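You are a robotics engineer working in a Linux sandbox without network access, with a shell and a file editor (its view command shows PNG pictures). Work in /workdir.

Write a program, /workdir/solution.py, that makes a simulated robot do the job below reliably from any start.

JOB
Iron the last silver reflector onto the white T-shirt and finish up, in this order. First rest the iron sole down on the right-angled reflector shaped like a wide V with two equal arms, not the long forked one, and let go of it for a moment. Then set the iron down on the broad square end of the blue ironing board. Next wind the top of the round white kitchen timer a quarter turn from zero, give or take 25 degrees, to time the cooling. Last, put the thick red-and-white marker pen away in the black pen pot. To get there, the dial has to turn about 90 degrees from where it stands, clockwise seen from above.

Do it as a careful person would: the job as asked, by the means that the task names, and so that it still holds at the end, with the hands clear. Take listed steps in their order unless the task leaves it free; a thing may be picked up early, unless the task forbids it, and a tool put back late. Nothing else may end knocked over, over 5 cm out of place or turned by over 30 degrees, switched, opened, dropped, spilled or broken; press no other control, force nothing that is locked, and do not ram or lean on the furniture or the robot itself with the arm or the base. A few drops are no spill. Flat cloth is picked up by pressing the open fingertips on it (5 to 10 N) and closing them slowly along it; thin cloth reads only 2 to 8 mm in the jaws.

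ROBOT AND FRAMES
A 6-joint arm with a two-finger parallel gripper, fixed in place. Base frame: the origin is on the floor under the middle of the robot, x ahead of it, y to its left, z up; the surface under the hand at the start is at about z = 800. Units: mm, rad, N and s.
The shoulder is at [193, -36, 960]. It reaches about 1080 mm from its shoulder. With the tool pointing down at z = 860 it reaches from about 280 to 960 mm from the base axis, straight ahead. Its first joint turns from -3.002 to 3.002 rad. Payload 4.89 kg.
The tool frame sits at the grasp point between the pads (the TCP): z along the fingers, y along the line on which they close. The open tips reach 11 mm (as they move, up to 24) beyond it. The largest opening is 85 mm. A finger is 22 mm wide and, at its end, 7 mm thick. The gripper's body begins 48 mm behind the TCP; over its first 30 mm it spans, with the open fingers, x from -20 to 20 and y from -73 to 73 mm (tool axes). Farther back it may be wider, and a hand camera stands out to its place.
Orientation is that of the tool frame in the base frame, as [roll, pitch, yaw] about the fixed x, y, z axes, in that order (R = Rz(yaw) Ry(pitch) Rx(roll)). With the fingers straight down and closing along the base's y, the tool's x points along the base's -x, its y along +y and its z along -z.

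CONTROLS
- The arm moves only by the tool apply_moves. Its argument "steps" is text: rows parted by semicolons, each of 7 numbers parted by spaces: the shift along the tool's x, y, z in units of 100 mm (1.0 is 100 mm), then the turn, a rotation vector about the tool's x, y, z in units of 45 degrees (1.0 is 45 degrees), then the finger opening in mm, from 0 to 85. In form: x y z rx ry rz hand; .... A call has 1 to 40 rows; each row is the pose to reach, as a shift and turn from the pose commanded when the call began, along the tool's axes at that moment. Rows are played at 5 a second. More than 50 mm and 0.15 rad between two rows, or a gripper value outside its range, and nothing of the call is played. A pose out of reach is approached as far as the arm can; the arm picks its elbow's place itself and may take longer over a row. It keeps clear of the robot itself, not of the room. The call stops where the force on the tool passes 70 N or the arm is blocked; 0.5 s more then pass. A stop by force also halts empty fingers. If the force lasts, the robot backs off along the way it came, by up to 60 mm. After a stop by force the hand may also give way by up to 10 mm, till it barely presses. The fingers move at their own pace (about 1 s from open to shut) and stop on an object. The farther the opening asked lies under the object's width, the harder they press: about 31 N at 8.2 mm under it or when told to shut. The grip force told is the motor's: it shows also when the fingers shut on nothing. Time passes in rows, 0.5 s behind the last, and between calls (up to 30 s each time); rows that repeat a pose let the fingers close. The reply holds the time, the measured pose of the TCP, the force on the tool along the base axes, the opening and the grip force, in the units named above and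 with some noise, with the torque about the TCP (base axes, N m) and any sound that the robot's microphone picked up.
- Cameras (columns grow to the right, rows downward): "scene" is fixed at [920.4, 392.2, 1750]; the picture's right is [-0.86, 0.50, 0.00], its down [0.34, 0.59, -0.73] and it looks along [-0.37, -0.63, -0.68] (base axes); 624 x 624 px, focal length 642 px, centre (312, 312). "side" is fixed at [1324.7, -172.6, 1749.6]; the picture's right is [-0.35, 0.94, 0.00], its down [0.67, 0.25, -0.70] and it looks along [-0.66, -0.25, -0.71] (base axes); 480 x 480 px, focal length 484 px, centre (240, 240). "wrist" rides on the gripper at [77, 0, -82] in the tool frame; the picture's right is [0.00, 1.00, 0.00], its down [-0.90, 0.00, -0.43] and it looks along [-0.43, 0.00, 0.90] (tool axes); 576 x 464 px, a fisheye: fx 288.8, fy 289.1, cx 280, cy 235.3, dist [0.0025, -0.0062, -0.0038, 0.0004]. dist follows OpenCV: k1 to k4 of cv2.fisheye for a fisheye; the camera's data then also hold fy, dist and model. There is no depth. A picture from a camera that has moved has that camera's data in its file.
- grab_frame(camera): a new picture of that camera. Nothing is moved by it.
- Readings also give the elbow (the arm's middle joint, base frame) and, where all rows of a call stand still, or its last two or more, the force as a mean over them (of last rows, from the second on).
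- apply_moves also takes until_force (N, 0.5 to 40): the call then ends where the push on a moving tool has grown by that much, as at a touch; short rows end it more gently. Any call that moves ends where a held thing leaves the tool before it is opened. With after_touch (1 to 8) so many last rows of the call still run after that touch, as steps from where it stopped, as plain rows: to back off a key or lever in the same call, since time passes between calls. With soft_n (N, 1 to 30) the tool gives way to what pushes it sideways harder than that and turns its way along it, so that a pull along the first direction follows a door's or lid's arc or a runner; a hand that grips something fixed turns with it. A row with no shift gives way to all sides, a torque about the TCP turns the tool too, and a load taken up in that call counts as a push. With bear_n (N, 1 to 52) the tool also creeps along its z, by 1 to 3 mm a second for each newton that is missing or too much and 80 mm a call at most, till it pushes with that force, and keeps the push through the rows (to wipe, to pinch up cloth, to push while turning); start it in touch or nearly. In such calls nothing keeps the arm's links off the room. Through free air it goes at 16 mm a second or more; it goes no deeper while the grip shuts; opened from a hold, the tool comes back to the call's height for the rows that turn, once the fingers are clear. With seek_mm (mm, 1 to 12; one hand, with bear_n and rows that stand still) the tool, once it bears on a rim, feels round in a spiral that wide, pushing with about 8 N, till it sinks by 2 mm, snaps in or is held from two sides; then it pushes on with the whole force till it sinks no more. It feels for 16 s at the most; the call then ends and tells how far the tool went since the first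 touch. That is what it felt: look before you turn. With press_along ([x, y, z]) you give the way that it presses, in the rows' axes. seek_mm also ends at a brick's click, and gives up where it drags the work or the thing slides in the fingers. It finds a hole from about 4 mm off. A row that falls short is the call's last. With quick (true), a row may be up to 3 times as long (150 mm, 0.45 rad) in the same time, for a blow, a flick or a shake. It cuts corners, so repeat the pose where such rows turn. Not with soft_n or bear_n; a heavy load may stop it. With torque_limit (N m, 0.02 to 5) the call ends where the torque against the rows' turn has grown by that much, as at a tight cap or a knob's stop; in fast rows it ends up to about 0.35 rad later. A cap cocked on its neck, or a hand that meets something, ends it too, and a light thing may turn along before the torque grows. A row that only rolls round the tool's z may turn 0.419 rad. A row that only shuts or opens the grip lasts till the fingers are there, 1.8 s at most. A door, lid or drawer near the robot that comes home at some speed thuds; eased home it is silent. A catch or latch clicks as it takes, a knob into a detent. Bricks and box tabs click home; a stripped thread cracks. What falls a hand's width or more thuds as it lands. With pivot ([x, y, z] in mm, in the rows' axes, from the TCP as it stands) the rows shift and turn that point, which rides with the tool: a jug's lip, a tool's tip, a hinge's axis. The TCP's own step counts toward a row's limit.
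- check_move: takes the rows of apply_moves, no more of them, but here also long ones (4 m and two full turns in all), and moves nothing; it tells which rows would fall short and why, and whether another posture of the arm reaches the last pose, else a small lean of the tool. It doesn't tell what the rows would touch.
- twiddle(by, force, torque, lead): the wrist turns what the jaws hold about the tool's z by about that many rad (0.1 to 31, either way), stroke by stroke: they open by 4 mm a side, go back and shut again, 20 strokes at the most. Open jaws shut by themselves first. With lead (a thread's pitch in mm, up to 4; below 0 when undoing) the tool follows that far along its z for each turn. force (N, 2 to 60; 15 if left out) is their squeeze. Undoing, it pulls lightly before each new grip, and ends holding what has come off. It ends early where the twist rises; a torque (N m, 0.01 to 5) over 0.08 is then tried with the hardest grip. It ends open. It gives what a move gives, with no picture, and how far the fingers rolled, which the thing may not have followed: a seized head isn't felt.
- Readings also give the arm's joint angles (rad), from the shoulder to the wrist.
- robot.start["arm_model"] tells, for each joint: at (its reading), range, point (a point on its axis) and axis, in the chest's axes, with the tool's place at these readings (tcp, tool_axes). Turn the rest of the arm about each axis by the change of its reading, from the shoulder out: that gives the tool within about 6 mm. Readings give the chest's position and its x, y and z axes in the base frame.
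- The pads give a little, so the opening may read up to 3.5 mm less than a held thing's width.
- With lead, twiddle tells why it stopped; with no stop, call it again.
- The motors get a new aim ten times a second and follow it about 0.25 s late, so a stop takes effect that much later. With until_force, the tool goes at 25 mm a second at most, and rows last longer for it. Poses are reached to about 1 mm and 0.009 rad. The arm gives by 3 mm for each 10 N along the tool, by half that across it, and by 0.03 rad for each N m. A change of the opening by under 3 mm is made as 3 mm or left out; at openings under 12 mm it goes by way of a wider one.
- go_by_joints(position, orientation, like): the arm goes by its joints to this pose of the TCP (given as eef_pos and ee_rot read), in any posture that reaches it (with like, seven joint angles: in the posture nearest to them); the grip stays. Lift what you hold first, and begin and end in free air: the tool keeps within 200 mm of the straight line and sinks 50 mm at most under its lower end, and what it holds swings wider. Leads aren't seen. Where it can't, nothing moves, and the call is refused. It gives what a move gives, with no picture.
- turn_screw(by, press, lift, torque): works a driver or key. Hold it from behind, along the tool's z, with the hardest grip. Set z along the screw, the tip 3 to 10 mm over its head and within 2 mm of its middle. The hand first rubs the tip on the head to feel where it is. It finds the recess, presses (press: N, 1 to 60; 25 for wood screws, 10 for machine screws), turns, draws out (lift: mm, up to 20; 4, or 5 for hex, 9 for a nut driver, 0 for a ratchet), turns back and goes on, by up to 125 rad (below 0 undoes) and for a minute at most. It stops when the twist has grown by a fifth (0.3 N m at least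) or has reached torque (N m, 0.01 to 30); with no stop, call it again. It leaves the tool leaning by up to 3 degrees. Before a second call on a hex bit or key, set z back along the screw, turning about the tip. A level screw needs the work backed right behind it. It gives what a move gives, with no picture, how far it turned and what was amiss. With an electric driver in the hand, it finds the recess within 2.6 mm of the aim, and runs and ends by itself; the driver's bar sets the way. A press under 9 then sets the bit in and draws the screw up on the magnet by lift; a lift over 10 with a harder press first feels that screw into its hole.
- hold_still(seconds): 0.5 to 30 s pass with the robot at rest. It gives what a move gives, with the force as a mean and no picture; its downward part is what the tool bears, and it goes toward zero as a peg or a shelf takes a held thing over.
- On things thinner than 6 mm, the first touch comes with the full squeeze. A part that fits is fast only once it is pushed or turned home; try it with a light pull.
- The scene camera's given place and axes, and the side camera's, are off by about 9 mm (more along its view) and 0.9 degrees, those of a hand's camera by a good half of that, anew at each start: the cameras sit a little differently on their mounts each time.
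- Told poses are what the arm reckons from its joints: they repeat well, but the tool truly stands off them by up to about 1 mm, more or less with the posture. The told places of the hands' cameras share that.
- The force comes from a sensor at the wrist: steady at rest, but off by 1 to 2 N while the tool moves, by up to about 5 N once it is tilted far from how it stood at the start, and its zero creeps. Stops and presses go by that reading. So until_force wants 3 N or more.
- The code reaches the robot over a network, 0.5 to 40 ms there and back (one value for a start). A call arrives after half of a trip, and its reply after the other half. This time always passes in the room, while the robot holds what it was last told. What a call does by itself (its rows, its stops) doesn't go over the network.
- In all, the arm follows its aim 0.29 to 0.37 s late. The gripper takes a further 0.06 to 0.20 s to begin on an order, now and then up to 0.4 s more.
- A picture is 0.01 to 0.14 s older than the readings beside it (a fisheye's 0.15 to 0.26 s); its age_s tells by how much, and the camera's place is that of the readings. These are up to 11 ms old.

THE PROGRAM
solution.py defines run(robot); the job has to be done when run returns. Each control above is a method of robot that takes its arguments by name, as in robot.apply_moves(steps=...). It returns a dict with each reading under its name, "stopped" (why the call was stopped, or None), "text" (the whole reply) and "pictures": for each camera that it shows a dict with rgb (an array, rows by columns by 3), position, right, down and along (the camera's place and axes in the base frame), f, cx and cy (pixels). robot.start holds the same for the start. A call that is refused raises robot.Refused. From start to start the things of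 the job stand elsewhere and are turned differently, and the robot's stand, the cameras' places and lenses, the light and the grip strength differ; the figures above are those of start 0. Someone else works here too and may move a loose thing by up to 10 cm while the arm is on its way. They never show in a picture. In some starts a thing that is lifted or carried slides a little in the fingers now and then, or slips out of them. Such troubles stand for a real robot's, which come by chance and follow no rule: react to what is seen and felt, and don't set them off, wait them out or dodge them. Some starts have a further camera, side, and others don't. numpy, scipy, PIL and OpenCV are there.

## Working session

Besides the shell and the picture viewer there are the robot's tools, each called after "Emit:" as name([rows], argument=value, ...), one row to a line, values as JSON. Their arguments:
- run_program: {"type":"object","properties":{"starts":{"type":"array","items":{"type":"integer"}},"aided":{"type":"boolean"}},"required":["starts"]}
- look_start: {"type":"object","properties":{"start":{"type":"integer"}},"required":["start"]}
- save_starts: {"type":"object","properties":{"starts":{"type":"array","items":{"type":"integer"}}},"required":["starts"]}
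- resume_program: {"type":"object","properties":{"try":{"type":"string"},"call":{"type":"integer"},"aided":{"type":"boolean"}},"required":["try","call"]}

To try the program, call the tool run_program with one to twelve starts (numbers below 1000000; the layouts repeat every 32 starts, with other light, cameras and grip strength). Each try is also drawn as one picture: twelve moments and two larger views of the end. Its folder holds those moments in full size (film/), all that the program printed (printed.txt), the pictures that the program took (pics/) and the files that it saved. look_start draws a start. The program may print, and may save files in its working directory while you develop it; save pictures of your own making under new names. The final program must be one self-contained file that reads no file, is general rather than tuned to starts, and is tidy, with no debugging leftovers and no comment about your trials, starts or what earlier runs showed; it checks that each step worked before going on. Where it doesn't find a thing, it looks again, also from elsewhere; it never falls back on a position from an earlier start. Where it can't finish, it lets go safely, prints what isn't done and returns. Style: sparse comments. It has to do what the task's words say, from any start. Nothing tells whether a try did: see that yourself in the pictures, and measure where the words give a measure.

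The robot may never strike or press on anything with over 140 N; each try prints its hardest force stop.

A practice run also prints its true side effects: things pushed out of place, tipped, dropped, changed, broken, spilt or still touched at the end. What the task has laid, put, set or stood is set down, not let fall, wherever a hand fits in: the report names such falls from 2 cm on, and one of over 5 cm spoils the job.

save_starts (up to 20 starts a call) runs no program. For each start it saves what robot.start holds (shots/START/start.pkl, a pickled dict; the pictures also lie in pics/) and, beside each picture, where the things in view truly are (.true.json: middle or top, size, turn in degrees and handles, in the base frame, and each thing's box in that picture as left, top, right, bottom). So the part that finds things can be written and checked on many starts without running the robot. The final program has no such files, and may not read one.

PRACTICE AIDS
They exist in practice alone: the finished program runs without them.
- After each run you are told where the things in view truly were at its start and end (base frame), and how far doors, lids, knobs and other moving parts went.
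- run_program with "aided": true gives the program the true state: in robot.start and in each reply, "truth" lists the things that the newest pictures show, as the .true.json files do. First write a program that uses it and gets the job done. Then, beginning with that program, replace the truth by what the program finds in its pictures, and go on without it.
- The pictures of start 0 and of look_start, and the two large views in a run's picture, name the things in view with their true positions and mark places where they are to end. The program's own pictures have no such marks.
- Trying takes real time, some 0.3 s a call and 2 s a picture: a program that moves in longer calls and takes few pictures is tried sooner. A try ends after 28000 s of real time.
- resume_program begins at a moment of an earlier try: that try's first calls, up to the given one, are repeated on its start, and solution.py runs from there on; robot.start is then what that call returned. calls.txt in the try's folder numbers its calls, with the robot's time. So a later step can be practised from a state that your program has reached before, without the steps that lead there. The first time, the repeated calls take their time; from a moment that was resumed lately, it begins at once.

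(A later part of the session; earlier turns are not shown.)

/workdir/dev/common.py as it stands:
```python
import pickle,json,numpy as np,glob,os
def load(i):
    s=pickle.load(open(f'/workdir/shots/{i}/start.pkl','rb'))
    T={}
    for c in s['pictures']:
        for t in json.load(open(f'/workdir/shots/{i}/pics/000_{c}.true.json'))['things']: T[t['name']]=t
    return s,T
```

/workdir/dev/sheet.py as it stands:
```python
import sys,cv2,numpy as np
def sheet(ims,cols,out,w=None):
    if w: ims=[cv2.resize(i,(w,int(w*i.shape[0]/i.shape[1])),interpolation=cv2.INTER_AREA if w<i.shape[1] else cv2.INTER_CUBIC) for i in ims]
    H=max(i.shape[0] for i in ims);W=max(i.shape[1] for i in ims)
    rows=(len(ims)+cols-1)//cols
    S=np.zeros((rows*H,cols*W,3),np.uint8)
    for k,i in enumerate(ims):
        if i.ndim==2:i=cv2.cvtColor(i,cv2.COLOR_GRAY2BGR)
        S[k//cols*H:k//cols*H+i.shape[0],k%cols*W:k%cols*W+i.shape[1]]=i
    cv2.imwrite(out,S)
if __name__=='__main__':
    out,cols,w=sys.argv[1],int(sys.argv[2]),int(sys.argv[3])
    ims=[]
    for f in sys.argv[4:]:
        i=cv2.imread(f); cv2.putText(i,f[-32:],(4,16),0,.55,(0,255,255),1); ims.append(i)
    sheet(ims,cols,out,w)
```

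View /workdir/pics/a.png

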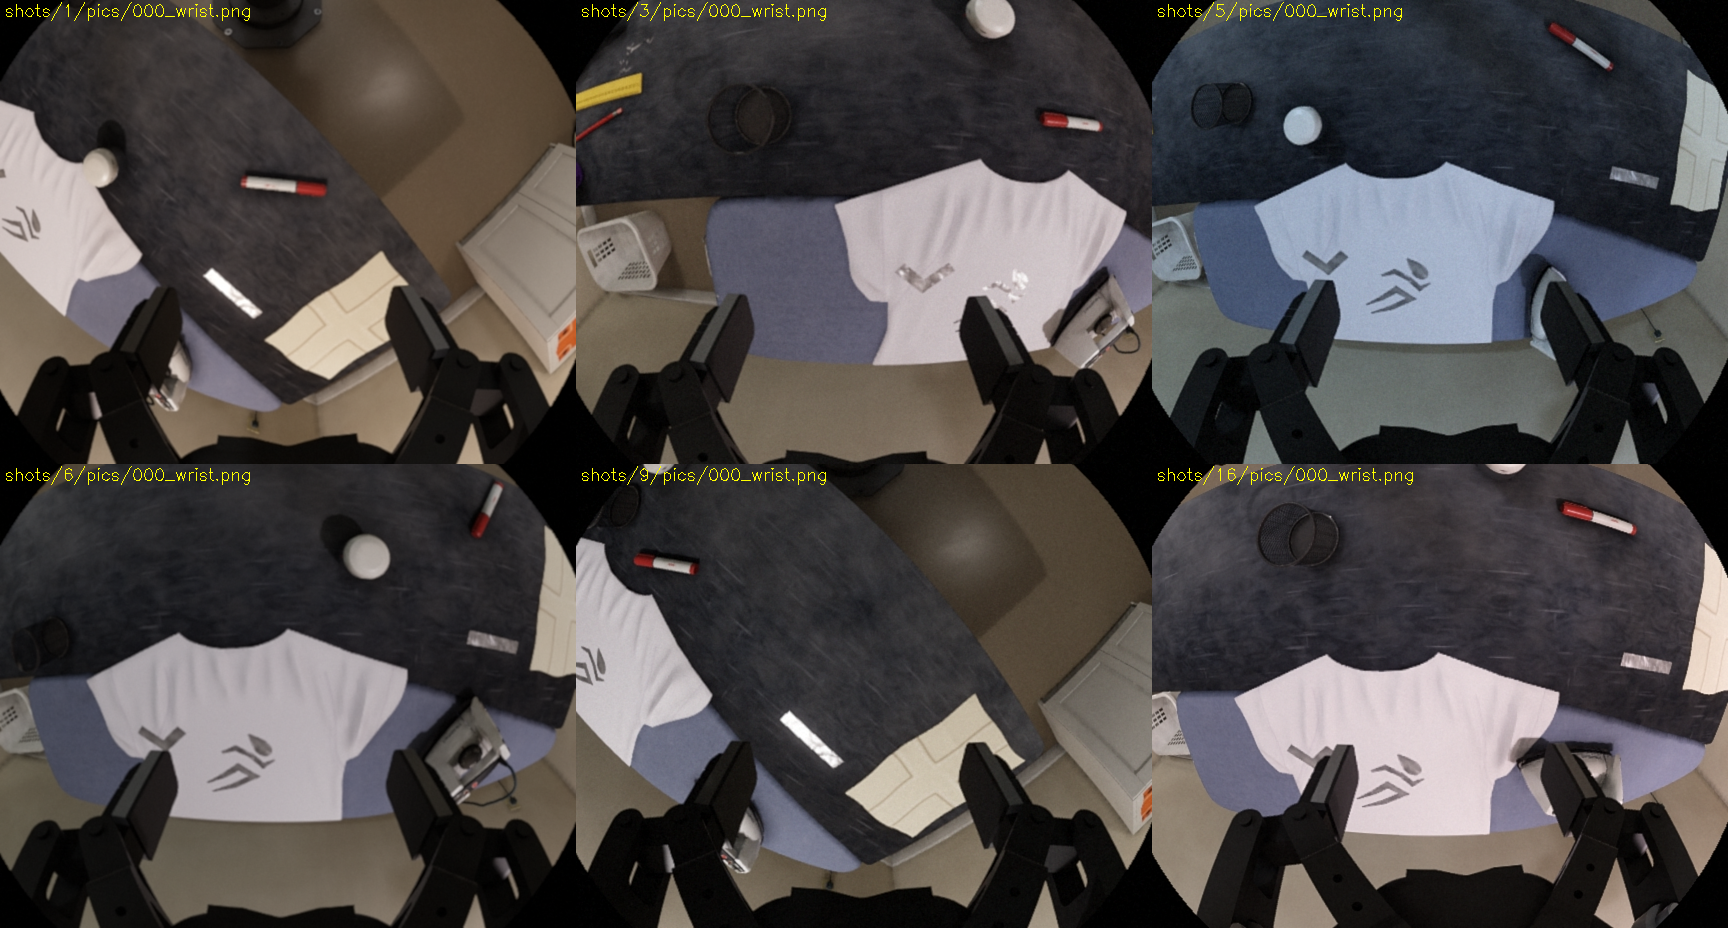

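```bash
cd /workdir; cat > dev/lib.py <<'E'
import numpy as np
import cv2
from scipy.spatial.transform import Rotation

UP = np.array([0.0, 0.0, 1.0])

def unit(v):
    return np.asarray(v, float) / np.linalg.norm(v)

def wrap(a):
    return (a + np.pi) % (2 * np.pi) - np.pi

def heading(a):
    return np.array([np.cos(a), np.sin(a), 0.0])

def spin(axis, angle):
    return cv2.Rodrigues(np.asarray(axis, float) * angle)[0]

def hand_down(yaw, pitch=0.0, roll=0.0):
    """Tool axes with the camera side toward yaw; pitch swings the fingers toward the camera side."""
    x = heading(yaw)
    y = np.cross(-UP, x)
    return spin(x, roll) @ spin(y, pitch) @ np.column_stack([x, y, -UP])

class Arm:
    def __init__(self, start):
        model = start["arm_model"]
        p = np.array(model["point"])
        side = np.array(model["axis"][1])
        flat = lambda d: np.linalg.norm(d - side * (d @ side))
        self.root = np.array(start["chest position"]) + p[0]
        self.upper, self.fore = flat(p[3] - p[1]), flat(p[4] - p[3])
        self.offset = (p[6] - p[0]) @ side
        self.wrist = np.linalg.norm(p[6] - p[5])
        self.tool = np.linalg.norm(np.array(model["tcp"]) - p[6])
        self.limits = np.delete(np.array(model["range"]), 2, axis=0)

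    def joints(self, pos, rot, bend=0.25):
        c = pos - self.tool * rot[:, 2] - self.root
        r = np.hypot(c[0], c[1])
        if r < self.offset + 20:
            return None
        q1 = np.arctan2(c[1], c[0]) - np.arcsin(self.offset / r)
        u, v = heading(q1), heading(q1 + np.pi / 2)
        q5 = np.arccos(np.clip(rot[:, 2] @ v, -1, 1))
        if np.sin(q5) < 0.2:
            return None
        w = unit(np.cross(rot[:, 2], v))
        c = c - self.wrist * w
        cos3 = ((c @ u) ** 2 + c[2] ** 2 - self.upper ** 2 - self.fore ** 2) / (2 * self.upper * self.fore)
        if not -1 < cos3 < np.cos(bend):
            return None
        q3 = np.arccos(cos3)
        q2 = np.arctan2(c @ u, c[2]) - np.arctan2(self.fore * np.sin(q3), self.upper + self.fore * cos3)
        q4 = q2 + q3 + np.arctan2(w[2], w @ u)
        q6 = np.arctan2(w @ rot[:, 1], -w @ rot[:, 0])
        q = np.array([q1, q2, q3, q4, q5, q6])
        return q if np.all((q > self.limits[:, 0] + 0.03) & (q < self.limits[:, 1] - 0.03)) else None

    def pose(self, q):
        u, v = heading(q[0]), heading(q[0] + np.pi / 2)
        link = lambda a: u * np.sin(a) + UP * np.cos(a)
        w = link(q[1] + q[2] - q[3] + np.pi / 2)
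        z = v * np.cos(q[4]) + np.cross(v, w) * np.sin(q[4])
        x = -w * np.cos(q[5]) - np.cross(z, w) * np.sin(q[5])
        pos = (self.root + self.upper * link(q[1]) + self.fore * link(q[1] + q[2])
               + self.offset * v + self.wrist * w + self.tool * z)
        return pos, np.column_stack([x, np.cross(z, x), z])

class Hand:
    def __init__(self, robot):
        self.robot = robot
        self.arm = Arm(robot.start)
        self.grip = 85.0
        self.note(robot.start)
        self.log=[]

    def note(self, reply):
        self.reply = reply
        self.pos = np.array(reply["eef_pos"], float)
        self.rot = Rotation.from_euler("xyz", reply["ee_rot"]).as_matrix()
        self.q = np.delete(np.array(reply["joint angles"], float), 2)
        self.force = np.array(reply["contact_force"], float)
        self.torque = np.array(reply["wrist_torque"], float)
        self.opening = reply["opening"]
        return reply

    def play(self, poses, **options):
        for k in range(0, len(poses), 40):
            rows = []
            for pos, rot in poses[k:k + 40]:
                shift = self.rot.T @ (pos - self.pos) / 100
                turn = Rotation.from_matrix(self.rot.T @ rot).as_rotvec() / (np.pi / 4)
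                rows.append(" ".join(f"{x:.5f}" for x in (*shift, *turn, self.grip)))
            reply = self.note(self.robot.apply_moves(steps="; ".join(rows), **options))
            if reply["stopped"]:
                break
        return reply

    def pace(self, path, step, turn):
        for n in range(1, 400):
            t = np.arange(n + 1) / n
            poses = [path(s) for s in 0.5 * t + 0.5 * t * t * (3 - 2 * t)]
            if all(np.linalg.norm(b[0] - a[0]) <= step and np.trace(a[1].T @ b[1]) >= 1 + 2 * np.cos(turn)
                   for a, b in zip(poses, poses[1:])):
                break
        return poses[1:]

    def line(self, pos, rot=None, step=40, turn=0.12, rest=0, **options):
        p0, r0 = self.pos, self.rot
        vec = Rotation.from_matrix((r0 if rot is None else rot) @ r0.T).as_rotvec()
        poses = self.pace(lambda s: (p0 + s * (pos - p0), spin(vec, s) @ r0), step, turn)
        return self.play(poses + poses[-1:] * rest, **options)

    def swing(self, pos, rot, step=44, turn=0.13):
        q0, q1 = self.q, self.arm.joints(pos, rot)
        if q1 is None:
            print('unreachable', pos); return None
        return self.play(self.pace(lambda s: self.arm.pose(q0 + s * (q1 - q0)), step, turn))

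    def jaws(self, width, rows=1):
        self.grip = width
        return self.play([(self.pos, self.rot)] * rows)

    def snap(self, cam='wrist', tag=''):
        r = self.robot.grab_frame(camera=cam)
        self.log.append(dict(tag=tag, cam=cam, pic=r['pictures'][cam], pos=self.pos, rot=self.rot, truth=r.get('truth'), opening=self.opening))
        return r

    def say(self, tag):
        r=self.reply
        print(tag, 't',r['t'], r['eef_pos'], r['ee_rot'], 'F', r['contact_force'], 'T', r['wrist_torque'], 'open', r['opening'], r['gripper_force'], r['stopped'], {k:v for k,v in r.items() if k not in ('t','eef_pos','ee_rot','contact_force','wrist_torque','opening','gripper_force','stopped','text','pictures','truth','joint angles','elbow','chest position','chest axes','arm_model')})

    def dump(self):
        import pickle
        pickle.dump(self.log, open('log.pkl', 'wb'))

def look_pose(target, dist, rot):
    cam = np.array([77., 0, -82]); ax = unit([-0.2, 0, 0.98])
    return np.asarray(target, float) - rot @ (cam + ax * dist), rot
E
cat > dev/e1.py <<'E'
def run(robot):
    h = Hand(robot)
    T = {t['name']: t for t in robot.start['truth']}
    print(T.keys())
    iron = np.array(T['iron']['handles'][0]); 
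    az = np.arctan2(iron[1], iron[0]-60)
    first=True
    def view(target, dist, rot, tag):
        nonlocal first
        p, r = look_pose(target, dist, rot)
        rep = h.swing(p, r)
        if rep is None: return
        h.say(tag); print('   want', p.round(1), h.q.round(3), h.arm.joints(p,r).round(3))
        g=h.snap(tag=tag)
        if first: print(rep['text'], rep['pictures'].keys(), '\n', g['text'], g.keys()); first=False
    d=np.array(T['dial']['centre']); a=np.arctan2(d[1], d[0]-60)
    view(T['pen pot']['centre'], 260, hand_down(np.pi), 'pot')
    view(T['pen pot']['centre'], 200, hand_down(np.pi/2), 'pot')
    view(d, 230, hand_down(np.pi), 'dial')
    view(d, 140, hand_down(np.pi), 'dial')
    view(d, 170, hand_down(a+np.pi/2, -0.6), 'dial')
    view(d, 170, hand_down(a+np.pi), 'dial')
    view(d, 170, hand_down(a-np.pi/2, -0.6), 'dial')
    view(T['laundry marker']['centre'], 250, hand_down(np.pi), 'marker')
    view(iron, 330, hand_down(az+np.pi, -1.0), 'iron')
    view(iron, 280, hand_down(az+np.pi-0.9, -1.0), 'iron')
    view(iron, 280, hand_down(az+np.pi+0.9, -1.0), 'iron')
    view(iron, 250, hand_down(az+np.pi, -0.4), 'iron')
    view(iron, 220, hand_down(az+np.pi+0.7, -0.2), 'iron')
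    view(iron, 220, hand_down(az+np.pi-0.9, -0.2), 'iron')
    view(iron, 220, hand_down(az+0.7, 0.3), 'iron')
    h.snap('scene'); h.snap('side')
    h.dump()
E
cat dev/lib.py dev/e1.py > solution.py
python3 - <<'E'
import sys; sys.path.insert(0,'dev')
from common import *; from lib import *
for i in range(0,40,3):
    s,T=load(i); A=Arm(s); R=Rotation.from_euler('xyz',s['ee_rot']).as_matrix(); p=np.array(s['eef_pos'])
    q=np.delete(s['joint angles'],2)
    w=s['pictures']['wrist']
    print(A.root,round(A.upper),round(A.fore),round(A.offset),round(A.wrist),round(A.tool),np.abs(A.joints(p,R)-q).max().round(3),(A.pose(q)[0]-p).round(1),(R.T@(w['position']-p)).round(1),(R.T@w['along']).round(3),w['f'],w['cx'],w['cy'],w['rgb'].shape)
E
```

```text
[ 60.   0. 960.] 425 392 134 141 142 0.342 [-10.7 -40.  100.2] [ 76.6   0.7 -82.3] [-0.43   0.     0.903] 288.8 280.0 235.3 (464, 576, 3)
[ 59.9   0.  959.9] 425 392 134 141 142 0.321 [ 34.  -23.8  99.9] [ 76.6  -0.4 -82.3] [-0.43  -0.     0.903] 288.8 280.0 235.3 (464, 576, 3)
[ 5.99e+01 -2.00e-01  9.60e+02] 425 392 134 141 142 0.337 [ 41.2   0.9 100.7] [ 76.6   0.4 -82.2] [-0.431  0.     0.903] 288.8 280.0 235.3 (464, 576, 3)
[5.99e+01 3.00e-01 9.60e+02] 425 392 134 141 142 0.335 [40.9 -7.2 99.8] [ 77.    0.7 -81.9] [-0.43  -0.001  0.903] 288.8 280.0 235.3 (464, 576, 3)
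[ 60.1   0.  960. ] 425 392 134 141 142 0.327 [ 29.7 -29.1  99.8] [ 76.5   0.4 -82.2] [-0.43  -0.001  0.903] 288.8 280.0 235.3 (464, 576, 3)
[6.000e+01 1.000e-01 9.601e+02] 425 392 134 141 142 0.338 [ 36.9 -19.  100. ] [ 77.    0.7 -82.2] [-0.429 -0.     0.903] 288.8 280.0 235.3 (464, 576, 3)
[ 60.    0.  960.1] 425 392 134 141 142 0.336 [ 12.9 -38.9 100.1] [ 77.2  -0.4 -82.3] [-0.432  0.001  0.902] 288.8 280.0 235.3 (464, 576, 3)
[6.010e+01 1.000e-01 9.601e+02] 425 392 134 141 142 0.336 [37.4 17.9 99.9] [ 76.8   0.4 -82.2] [-0.43  -0.001  0.903] 288.8 280.0 235.3 (464, 576, 3)
[ 6.000e+01 -2.000e-01  9.601e+02] 425 392 134 141 142 0.355 [ 28.6 -30.5 100.9] [ 76.4   0.5 -82.4] [-0.429  0.     0.903] 288.8 280.0 235.3 (464, 576, 3)
[ 60.   0. 960.] 425 392 134 141 142 0.34 [ 40.6   6.2 100.7] [ 77.3   0.7 -82.5] [-0.43  -0.001  0.903] 288.8 280.0 235.3 (464, 576, 3)
[5.990e+01 1.000e-01 9.599e+02] 425 392 134 141 142 0.319 [ 13.  -38.7 100.8] [ 76.7  -0.2 -82.1] [-0.43  -0.002  0.903] 288.8 280.0 235.3 (464, 576, 3)
[5.99e+01 1.00e-01 9.60e+02] 425 392 134 141 142 0.336 [ 15.8 -38.6 100.4] [ 76.8  -0.2 -82.1] [-0.43  -0.001  0.903] 288.8 280.0 235.3 (464, 576, 3)
[6.000e+01 2.000e-01 9.602e+02] 425 392 134 141 142 0.326 [ 41.8   6.  100.1] [ 76.7  -0.4 -82.2] [-0.43  -0.     0.903] 288.8 280.0 235.3 (464, 576, 3)
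[ 60.1   0.  960.2] 425 392 134 141 142 0.349 [ 28.2 -31.  100.7] [ 76.6   0.4 -82.3] [-0.432 -0.     0.902] 288.8 280.0 235.3 (464, 576, 3)
```

Emit:
run_program(starts=[0], aided=true)

```text
start 0: the program crashed; ended at 0 s after 1 calls; force stops 0; side effects: none; picture: runs/003_start0/film.png
truly, at the start (base frame, mm): iron middle [925.0, -274.0, 872.0], turned 24.0 degrees; chevron reflector middle [485.0, -668.0, 803.0], its own corners [[492.0, -623.0, 804.0], [439.0, -676.0, 805.0], [510.0, -694.0, 802.0], [510.0, -694.0, 802.0]], 100% lying open; ironing board square end top [354.0, -877.0, 800.0], turned -135.0 degrees; dial middle [363.0, -184.0, 848.0], turned to 0.0 degrees (shut 0.0, open 355.0); laundry marker middle [617.0, -117.0, 809.0], turned -59.0 degrees; pen pot middle [178.0, -459.0, 849.0], turned 161.0 degrees
truly, at the end (base frame, mm): iron middle [925.0, -274.0, 872.0], turned 24.0 degrees; chevron reflector middle [485.0, -668.0, 803.0], its own corners [[492.0, -623.0, 804.0], [439.0, -676.0, 805.0], [510.0, -694.0, 802.0], [510.0, -694.0, 802.0]], 100% lying open; ironing board square end top [354.0, -877.0, 800.0], turned -135.0 degrees; dial middle [363.0, -184.0, 848.0], turned to 0.0 degrees (shut 0.0, open 355.0); laundry marker middle [617.0, -117.0, 809.0], turned -59.0 degrees; pen pot middle [178.0, -459.0, 849.0], turned 161.0 degrees
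truly, parts that move: dial turns from 0 (shut) to 355 (open) degrees: 0 at the start, 0 to 0 on the way, 0 at the end
dict_keys(['iron', 'chevron reflector', 'ironing board square end', 'dial', 'laundry marker', 'pen pot'])
Traceback (most recent call last):
  File "solution.py", line 157, in run
    view(T['pen pot']['centre'], 260, hand_down(np.pi), 'pot')
    ~~~~^^^^^^^^^^^^^^^^^^^^^^^^^^^^^^^^^^^^^^^^^^^^^^^^^^^^^^
  File "solution.py", line 151, in view
    rep = h.swing(p, r)
  File "solution.py", line 119, in swing
    return self.play(self.pace(lambda s: self.arm.pose(q0 + s * (q1 - q0)), step, turn))
           ~~~~~~~~~^^^^^^^^^^^^^^^^^^^^^^^^^^^^^^^^^^^^^^^^^^^^^^^^^^^^^^^^^^^^^^^^^^^^
  File "solution.py", line 95, in play
    reply = self.note(self.robot.apply_moves(steps="; ".join(rows), **options))
                      ~~~~~~~~~~~~~~~~~~~~~~^^^^^^^^^^^^^^^^^^^^^^^^^^^^^^^^^^
Refused: row 1 steps farther than a row can; nothing moved
```

```bash
cd /workdir; python3 - <<'E'
s=open('dev/lib.py').read()
s=s.replace('self.wrist = np.linalg.norm(p[6] - p[5])','self.wrist = (p[5] - p[6]) @ model["axis"][5]').replace('self.tool = np.linalg.norm(np.array(model["tcp"]) - p[6])','self.tool = (model["tcp"] - p[5]) @ model["axis"][6]')
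open('dev/lib.py','w').write(s)
import sys; sys.path.insert(0,'dev')
from common import *; from lib import *
for i in range(0,40,9):
    s,T=load(i); A=Arm(s); R=Rotation.from_euler('xyz',s['ee_rot']).as_matrix(); p=np.array(s['eef_pos'])
    q=np.delete(s['joint angles'],2)
    print(round(A.wrist),round(A.tool),np.abs(A.joints(p,R)-q).max().round(3),(A.pose(q)[0]-p).round(1))
E
cat dev/lib.py dev/e1.py > solution.py
```

```text
100 242 0.001 [-0.1  0.   0.2]
100 242 0.002 [ 0.1  0.3 -0.1]
100 242 0.002 [0.3 0.3 0. ]
100 242 0.002 [-0.1  0.1  0.6]
100 242 0.002 [0.6 0.3 0.2]
```

Emit:
run_program(starts=[0], aided=true)

```text
start 0: the program ran to its end; ended at 46 s after 28 calls; force stops 0; side effects: none; picture: runs/004_start0/film.png
truly, at the start (base frame, mm): iron middle [925.0, -274.0, 872.0], turned 24.0 degrees; chevron reflector middle [485.0, -668.0, 803.0], its own corners [[492.0, -623.0, 804.0], [439.0, -676.0, 805.0], [510.0, -694.0, 802.0], [510.0, -694.0, 802.0]], 100% lying open; ironing board square end top [354.0, -877.0, 800.0], turned -135.0 degrees; dial middle [363.0, -184.0, 848.0], turned to 0.0 degrees (shut 0.0, open 355.0); laundry marker middle [617.0, -117.0, 809.0], turned -59.0 degrees; pen pot middle [178.0, -459.0, 849.0], turned 161.0 degrees
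truly, at the end (base frame, mm): iron middle [925.0, -274.0, 872.0], turned 24.0 degrees; chevron reflector middle [485.0, -668.0, 803.0], its own corners [[492.0, -623.0, 804.0], [439.0, -676.0, 805.0], [510.0, -694.0, 802.0], [510.0, -694.0, 802.0]], 100% lying open; ironing board square end top [354.0, -877.0, 800.0], turned -135.0 degrees; dial middle [363.0, -184.0, 848.0], turned to 0.0 degrees (shut 0.0, open 355.0); laundry marker middle [617.0, -117.0, 809.0], turned -59.0 degrees; pen pot middle [178.0, -459.0, 849.0], turned 161.0 degrees; iron heat dial middle [906.0, -282.0, 868.0], turned to 200.0 degrees (shut 0.0, open 270.0); iron power slider middle [977.0, -251.0, 927.0], slid to 13.0 (shut 0.0, open 13.0); reflector strip middle [799.0, -78.0, 800.0], its own corners [[844.0, -22.0, 800.0], [738.0, -114.0, 800.0], [754.0, -133.0, 800.0], [860.0, -41.0, 800.0]], 100% lying open; drop-shaped reflector middle [628.0, -544.0, 802.0], its own corners [[636.0, -529.0, 802.0], [598.0, -543.0, 802.0], [632.0, -561.0, 802.0], [658.0, -543.0, 802.0]], 100% lying open; wavy reflector middle [633.0, -577.0, 802.0], its own corners [[671.0, -548.0, 802.0], [587.0, -608.0, 802.0], [592.0, -610.0, 802.0], [672.0, -581.0, 802.0]], 100% lying open; forked reflector middle [645.0, -648.0, 802.0], its own corners [[627.0, -605.0, 802.0], [627.0, -605.0, 802.0], [641.0, -706.0, 802.0], [682.0, -599.0, 802.0]], 100% lying open
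truly, parts that move: dial turns from 0 (shut) to 355 (open) degrees: 0 at the start, 0 to 0 on the way, 0 at the end; iron heat dial turns from 0 (shut) to 270 (open) degrees: 200 at the start, 200 to 200 on the way, 200 at the end; iron power slider slides from 0 (shut) to 13 (open) mm: 13 at the start, 13 to 13 on the way, 13 at the end
-207.0, 932.5] [3.141, -0.004, 2.595] F [-0.6, -0.3, -0.3] T [0.02, -0.09, 0.0] open 85.3 0.0 None {"joints allow a turn about the tool's z of": [3.316, -2.618]}
   want [ 399.8 -206.3  932.6] [-0.888 -0.134  2.26   2.122  1.573 -0.342] [-0.89  -0.139  2.265  2.125  1.571 -0.344]
dial t 24.0 [356.6, -194.8, 942.2] [-3.14, 0.601, -2.122] F [-1.5, 1.0, -1.8] T [-0.02, -0.29, -0.25] open 85.3 0.1 None {"joints allow a turn about the tool's z of": [5.411, -0.524]}
   want [ 356.6 -194.5  942.1] [-1.302 -0.169  2.26   1.655  1.143 -2.417] [-1.299 -0.166  2.257  1.654  1.146 -2.42 ]
marker t 27.2 [643.4, -114.4, 971.4] [-3.135, -0.005, -3.134] F [0.3, -0.1, -0.2] T [0.0, 0.04, -0.01] open 85.3 0.2 None {"joints allow a turn about the tool's z of": [3.491, -2.618]}
   want [ 644. -117.  972.] [-0.419  0.284  1.689  1.972  1.578 -0.424] [-0.425  0.286  1.688  1.974  1.571 -0.425]
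iron t 30.0 [717.9, -221.1, 1051.9] [3.128, 1.004, 2.803] F [-5.8, 1.2, 1.5] T [0.05, -0.3, 0.14] open 85.3 0.1 None {"joints allow a turn about the tool's z of": [3.142, -2.793]}
   want [ 718.1 -220.4 1052.7] [-0.602  0.307  2.012  3.302  1.335 -0.145] [-0.6    0.305  2.009  3.296  1.339 -0.152]
iron t 32.7 [853.3, -141.3, 1034.6] [-3.131, 1.0, 1.925] F [-3.3, -1.1, 3.7] T [0.58, -0.07, 0.57] open 85.3 0.1 None {"joints allow a turn about the tool's z of": [2.094, -3.84]}
   want [ 853.7 -141.5 1034.6] [-0.115  0.717  1.306  2.625  2.426  0.826] [-0.117  0.717  1.308  2.635  2.422  0.823]
iron t 37.7 [779.9, -366.0, 1034.2] [-3.133, 0.998, -2.557] F [-5.1, 1.8, -1.6] T [0.0, -0.59, -0.62] open 85.3 0.0 None {"joints allow a turn about the tool's z of": [4.363, -1.571]}
   want [ 778.9 -365.1 1034.6] [-0.901  0.639  1.325  2.112  0.579 -1.4  ] [-0.901  0.637  1.329  2.109  0.578 -1.4  ]
iron t 40.5 [868.1, -270.5, 1074.3] [3.133, 0.401, 2.813] F [-1.9, 0.3, 0.4] T [0.0, -0.24, 0.04] open 85.3 0.1 None {"joints allow a turn about the tool's z of": [3.142, -2.793]}
   want [ 868.4 -270.7 1073.6] [-0.503  0.667  0.993  2.056  1.494 -0.162] [-0.501  0.669  0.992  2.055  1.502 -0.164]
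unreachable [ 910.40900403 -280.85943185 1050.45248268]
unreachable [ 906.98171509 -288.46920121 1050.45248268]
iron t 46.0 [838.7, -309.2, 1030.7] [-3.142, -0.3, 0.386] F [-1.1, 0.8, -0.3] T [-0.11, -0.19, -0.07] open 85.3 0.1 None {"joints allow a turn about the tool's z of": [0.873, -5.236]}
   want [ 839.  -309.1 1030.8] [-0.611  0.74   0.902  1.81   1.319  2.166] [-0.611  0.74   0.905  1.813  1.322  2.175]
```

```bash
cd /workdir; ls runs/004_start0 runs/004_start0/pics | head -60; head -40 runs/004_start0/printed.txt | cut -c1-300; python3 dev/sheet.py pics/a.png 3 660 $(ls runs/004_start0/pics/*wrist.png | head -9);  python3 dev/sheet.py pics/b.png 2 1000 $(ls runs/004_start0/pics/*wrist.png | tail -4)
```

```text
runs/004_start0:
calls.txt
film
film.png
log.pkl
pics
printed.txt
solution.py

runs/004_start0/pics:
000_scene.json
000_scene.png
000_side.json
000_side.png
000_wrist.json
000_wrist.png
002_wrist.json
002_wrist.png
005_wrist.json
005_wrist.png
007_wrist.json
007_wrist.png
010_wrist.json
010_wrist.png
013_wrist.json
013_wrist.png
015_wrist.json
015_wrist.png
018_wrist.json
018_wrist.png
020_wrist.json
020_wrist.png
023_wrist.json
023_wrist.png
025_wrist.json
025_wrist.png
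028_wrist.json
028_wrist.png
030_wrist.json
030_wrist.png
033_wrist.json
033_wrist.png
034_scene.json
034_scene.png
035_side.json
035_side.png
dict_keys(['iron', 'chevron reflector', 'ironing board square end', 'dial', 'laundry marker', 'pen pot'])
pot t 2.0 [203.2, -458.6, 1021.1] [3.141, -0.002, 3.141] F [0.0, -0.1, 0.1] T [-0.01, 0.01, -0.01] open 85.3 0.1 None {"joints allow a turn about the tool's z of": [4.538, -1.396]}
   want [ 203.  -459.  1021.7] [-1.55  -0.026  1.911  1.885  1.573 -1.55 ] [-1.551 -0.026  1.911  1.885  1.571 -1.551]
t: 2.0
eef_pos: [203.2, -458.6, 1021.1]
ee_rot: [3.141, -0.002, 3.141]
contact_force: [0.0, -0.1, 0.1]
wrist_torque: [-0.01, 0.01, -0.01]
opening: 85.3
gripper_force: 0.1
joint angles: [-1.55, -0.026, 0.0, 1.911, 1.885, 1.573, -1.55]
elbow: [67.0, 11.3, 1385.0]
joints allow a turn about the tool's z of: [4.538, -1.396]
chest position: [-0.0, 0.0, 960.0]
chest axes: [[1.0, 0.0, 0.0], [0.0, 1.0, 0.0], [0.0, 0.0, 1.0]] dict_keys([]) 
 taken dict_keys(['stopped', 'text', 'taken', 'truth', 'pictures'])
pot t 5.9 [177.4, -496.9, 963.4] [3.142, -0.004, 1.571] F [0.6, -0.1, -0.1] T [-0.01, 0.08, 0.0] open 85.3 0.1 None {"joints allow a turn about the tool's z of": [2.967, -2.967]}
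   want [ 178. -496.  963.] [-1.604  0.103  1.936  2.035  1.571 -0.033] [-1.603  0.1    1.942  2.042  1.571 -0.032]
dial t 9.7 [393.5, -183.3, 990.6] [-3.136, 0.004, 3.14] F [0.6, -0.1, -0.4] T [0.0, 0.06, -0.01] open 85.3 0.0 None {"joints allow a turn about the tool's z of": [3.84, -2.094]}
   want [ 394.  -184.   991.4] [-0.862 -0.267  2.197  1.937  1.571 -0.86 ] [-0.863 -0.262  2.191  1.928  1.571 -0.863]
dial t 10.9 [412.3, -183.3, 902.7] [-3.141, 0.0, -3.136] F [0.7, -0.7, 0.0] T [0.09, 0.08, 0.01] open 85.3 0.0 None {"joints allow a turn about the tool's z of": [3.84, -2.094]}
   want [ 412.  -184.   903.2] [-0.824 -0.087  2.313  2.225  1.571 -0.829] [-0.826 -0.088  2.312  2.224  1.571 -0.826]
dial t 15.9 [368.9, -173.6, 942.2] [3.14, 0.599, 1.023] F [0.9, -1.2, 1.4] T [0.27, 0.08, -0.01] open 85.3 0.0 None {"joints allow a turn about the tool's z of": [1.396, -4.538]}
   want [ 369.4 -173.5  942.1] [-0.506 -0.124  2.344  2.192  2.169  1.621] [-0.504 -0.122  2.343  2.192  2.17   1.621]
dial t 20.0 [400.4, -207.0, 932.5] [3.141, -0.004, 2.595] F [-0.6, -0.3, -0.3] T [0.02, -0.09, 0.0] open 85.3 0.0 None {"joints allow a turn about the tool's z of": [3.316, -2.618]}
   want [ 399.8 -206.3  932.6] [-0.888 -0.134  2.26   2.122  1.573 -0.342] [-0.89  -0.139  2.265  2.125  1.571 -0.344]
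dial t 24.0 [356.6, -194.8, 942.2] [-3.14, 0.601, -2.122] F [-1.5, 1.0, -1.8] T [-0.02, -0.29, -0.25] open 85.3 0.1 None {"joints allow a turn about the tool's z of": [5.411, -0.524]}
   want [ 356.6 -194.5  942.1] [-1.302 -0.169  2.26   1.655  1.143 -2.417] [-1.299 -0.166  2.257  1.654  1.146 -2.42 ]
marker t 27.2 [643.4, -114.4, 971.4] [-3.135, -0.005, -3.134] F [0.3, -0.1, -0.2] T [0.0, 0.04, -0.01] open 85.3 0.2 None {"joints allow a turn about the tool's z of": [3.491, -2.618]}
   want [ 644. -117.  972.] [-0.419  0.284  1.689  1.972  1.578 -0.424] [-0.425  0.286  1.688  1.974  1.571 -0.425]
iron t 30.0 [717.9, -221.1, 1051.9] [3.128, 1.004, 2.803] F [-5.8, 1.2, 1.5] T [0.05, -0.3, 0.14] open 85.3 0.1 None {"joints allow a turn about the tool's z of": [3.142, -2.793]}
   want [ 718.1 -220.4 1052.7] [-0.602  0.307  2.012  3.302  1.335 -0.145] [-0.6    0.305  2.009  3.296  1.339 -0.152]
iron t 32.7 [853.3, -141.3, 1034.6] [-3.131, 1.0, 1.925] F [-3.3, -1.1, 3.7] T [0.58, -0.07, 0.57] open 85.3 0.1 None {"joints allow a turn about the tool's z of": [2.094, -3.84]}
   want [ 853.7 -141.5 1034.6] [-0.115  0.717  1.306  2.625  2.426  0.826] [-0.117  0.717  1.308  2.635  2.422  0.823]
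iron t 37.7 [779.9, -366.0, 1034.2] [-3.133, 0.998, -2.557] F [-5.1, 1.8, -1.6] T [0.0, -0.59, -0.62] open 85.3 0.0 None {"joints allow a turn about the tool's z of": [4.363, -1.571]}
   want [ 778.9 -365.1 1034.6] [-0.901  0.639  1.325  2.112  0.579 -1.4  ] [-0.901  0.637  1.329  2.109  0.578 -1.4  ]
iron t 40.5 [868.1, -270.5, 1074.3] [3.133, 0.401, 2.813] F [-1.9, 0.3, 0.4] T [0.0, -0.24, 0.04] open 85.3 0.1 None {"joints allow a turn about the tool's z of": [3.142, -2.793]}
   want [ 868.4 -270.7 1073.6] [-0.503  0.667  0.993  2.056  1.494 -0.162] [-0.501  0.669  0.992  2.055  1.502 -0.164]
unreachable [ 910.40900403 -280.85943185 1050.45248268]
unreachable [ 906.98171509 -288.46920121 1050.45248268]
```

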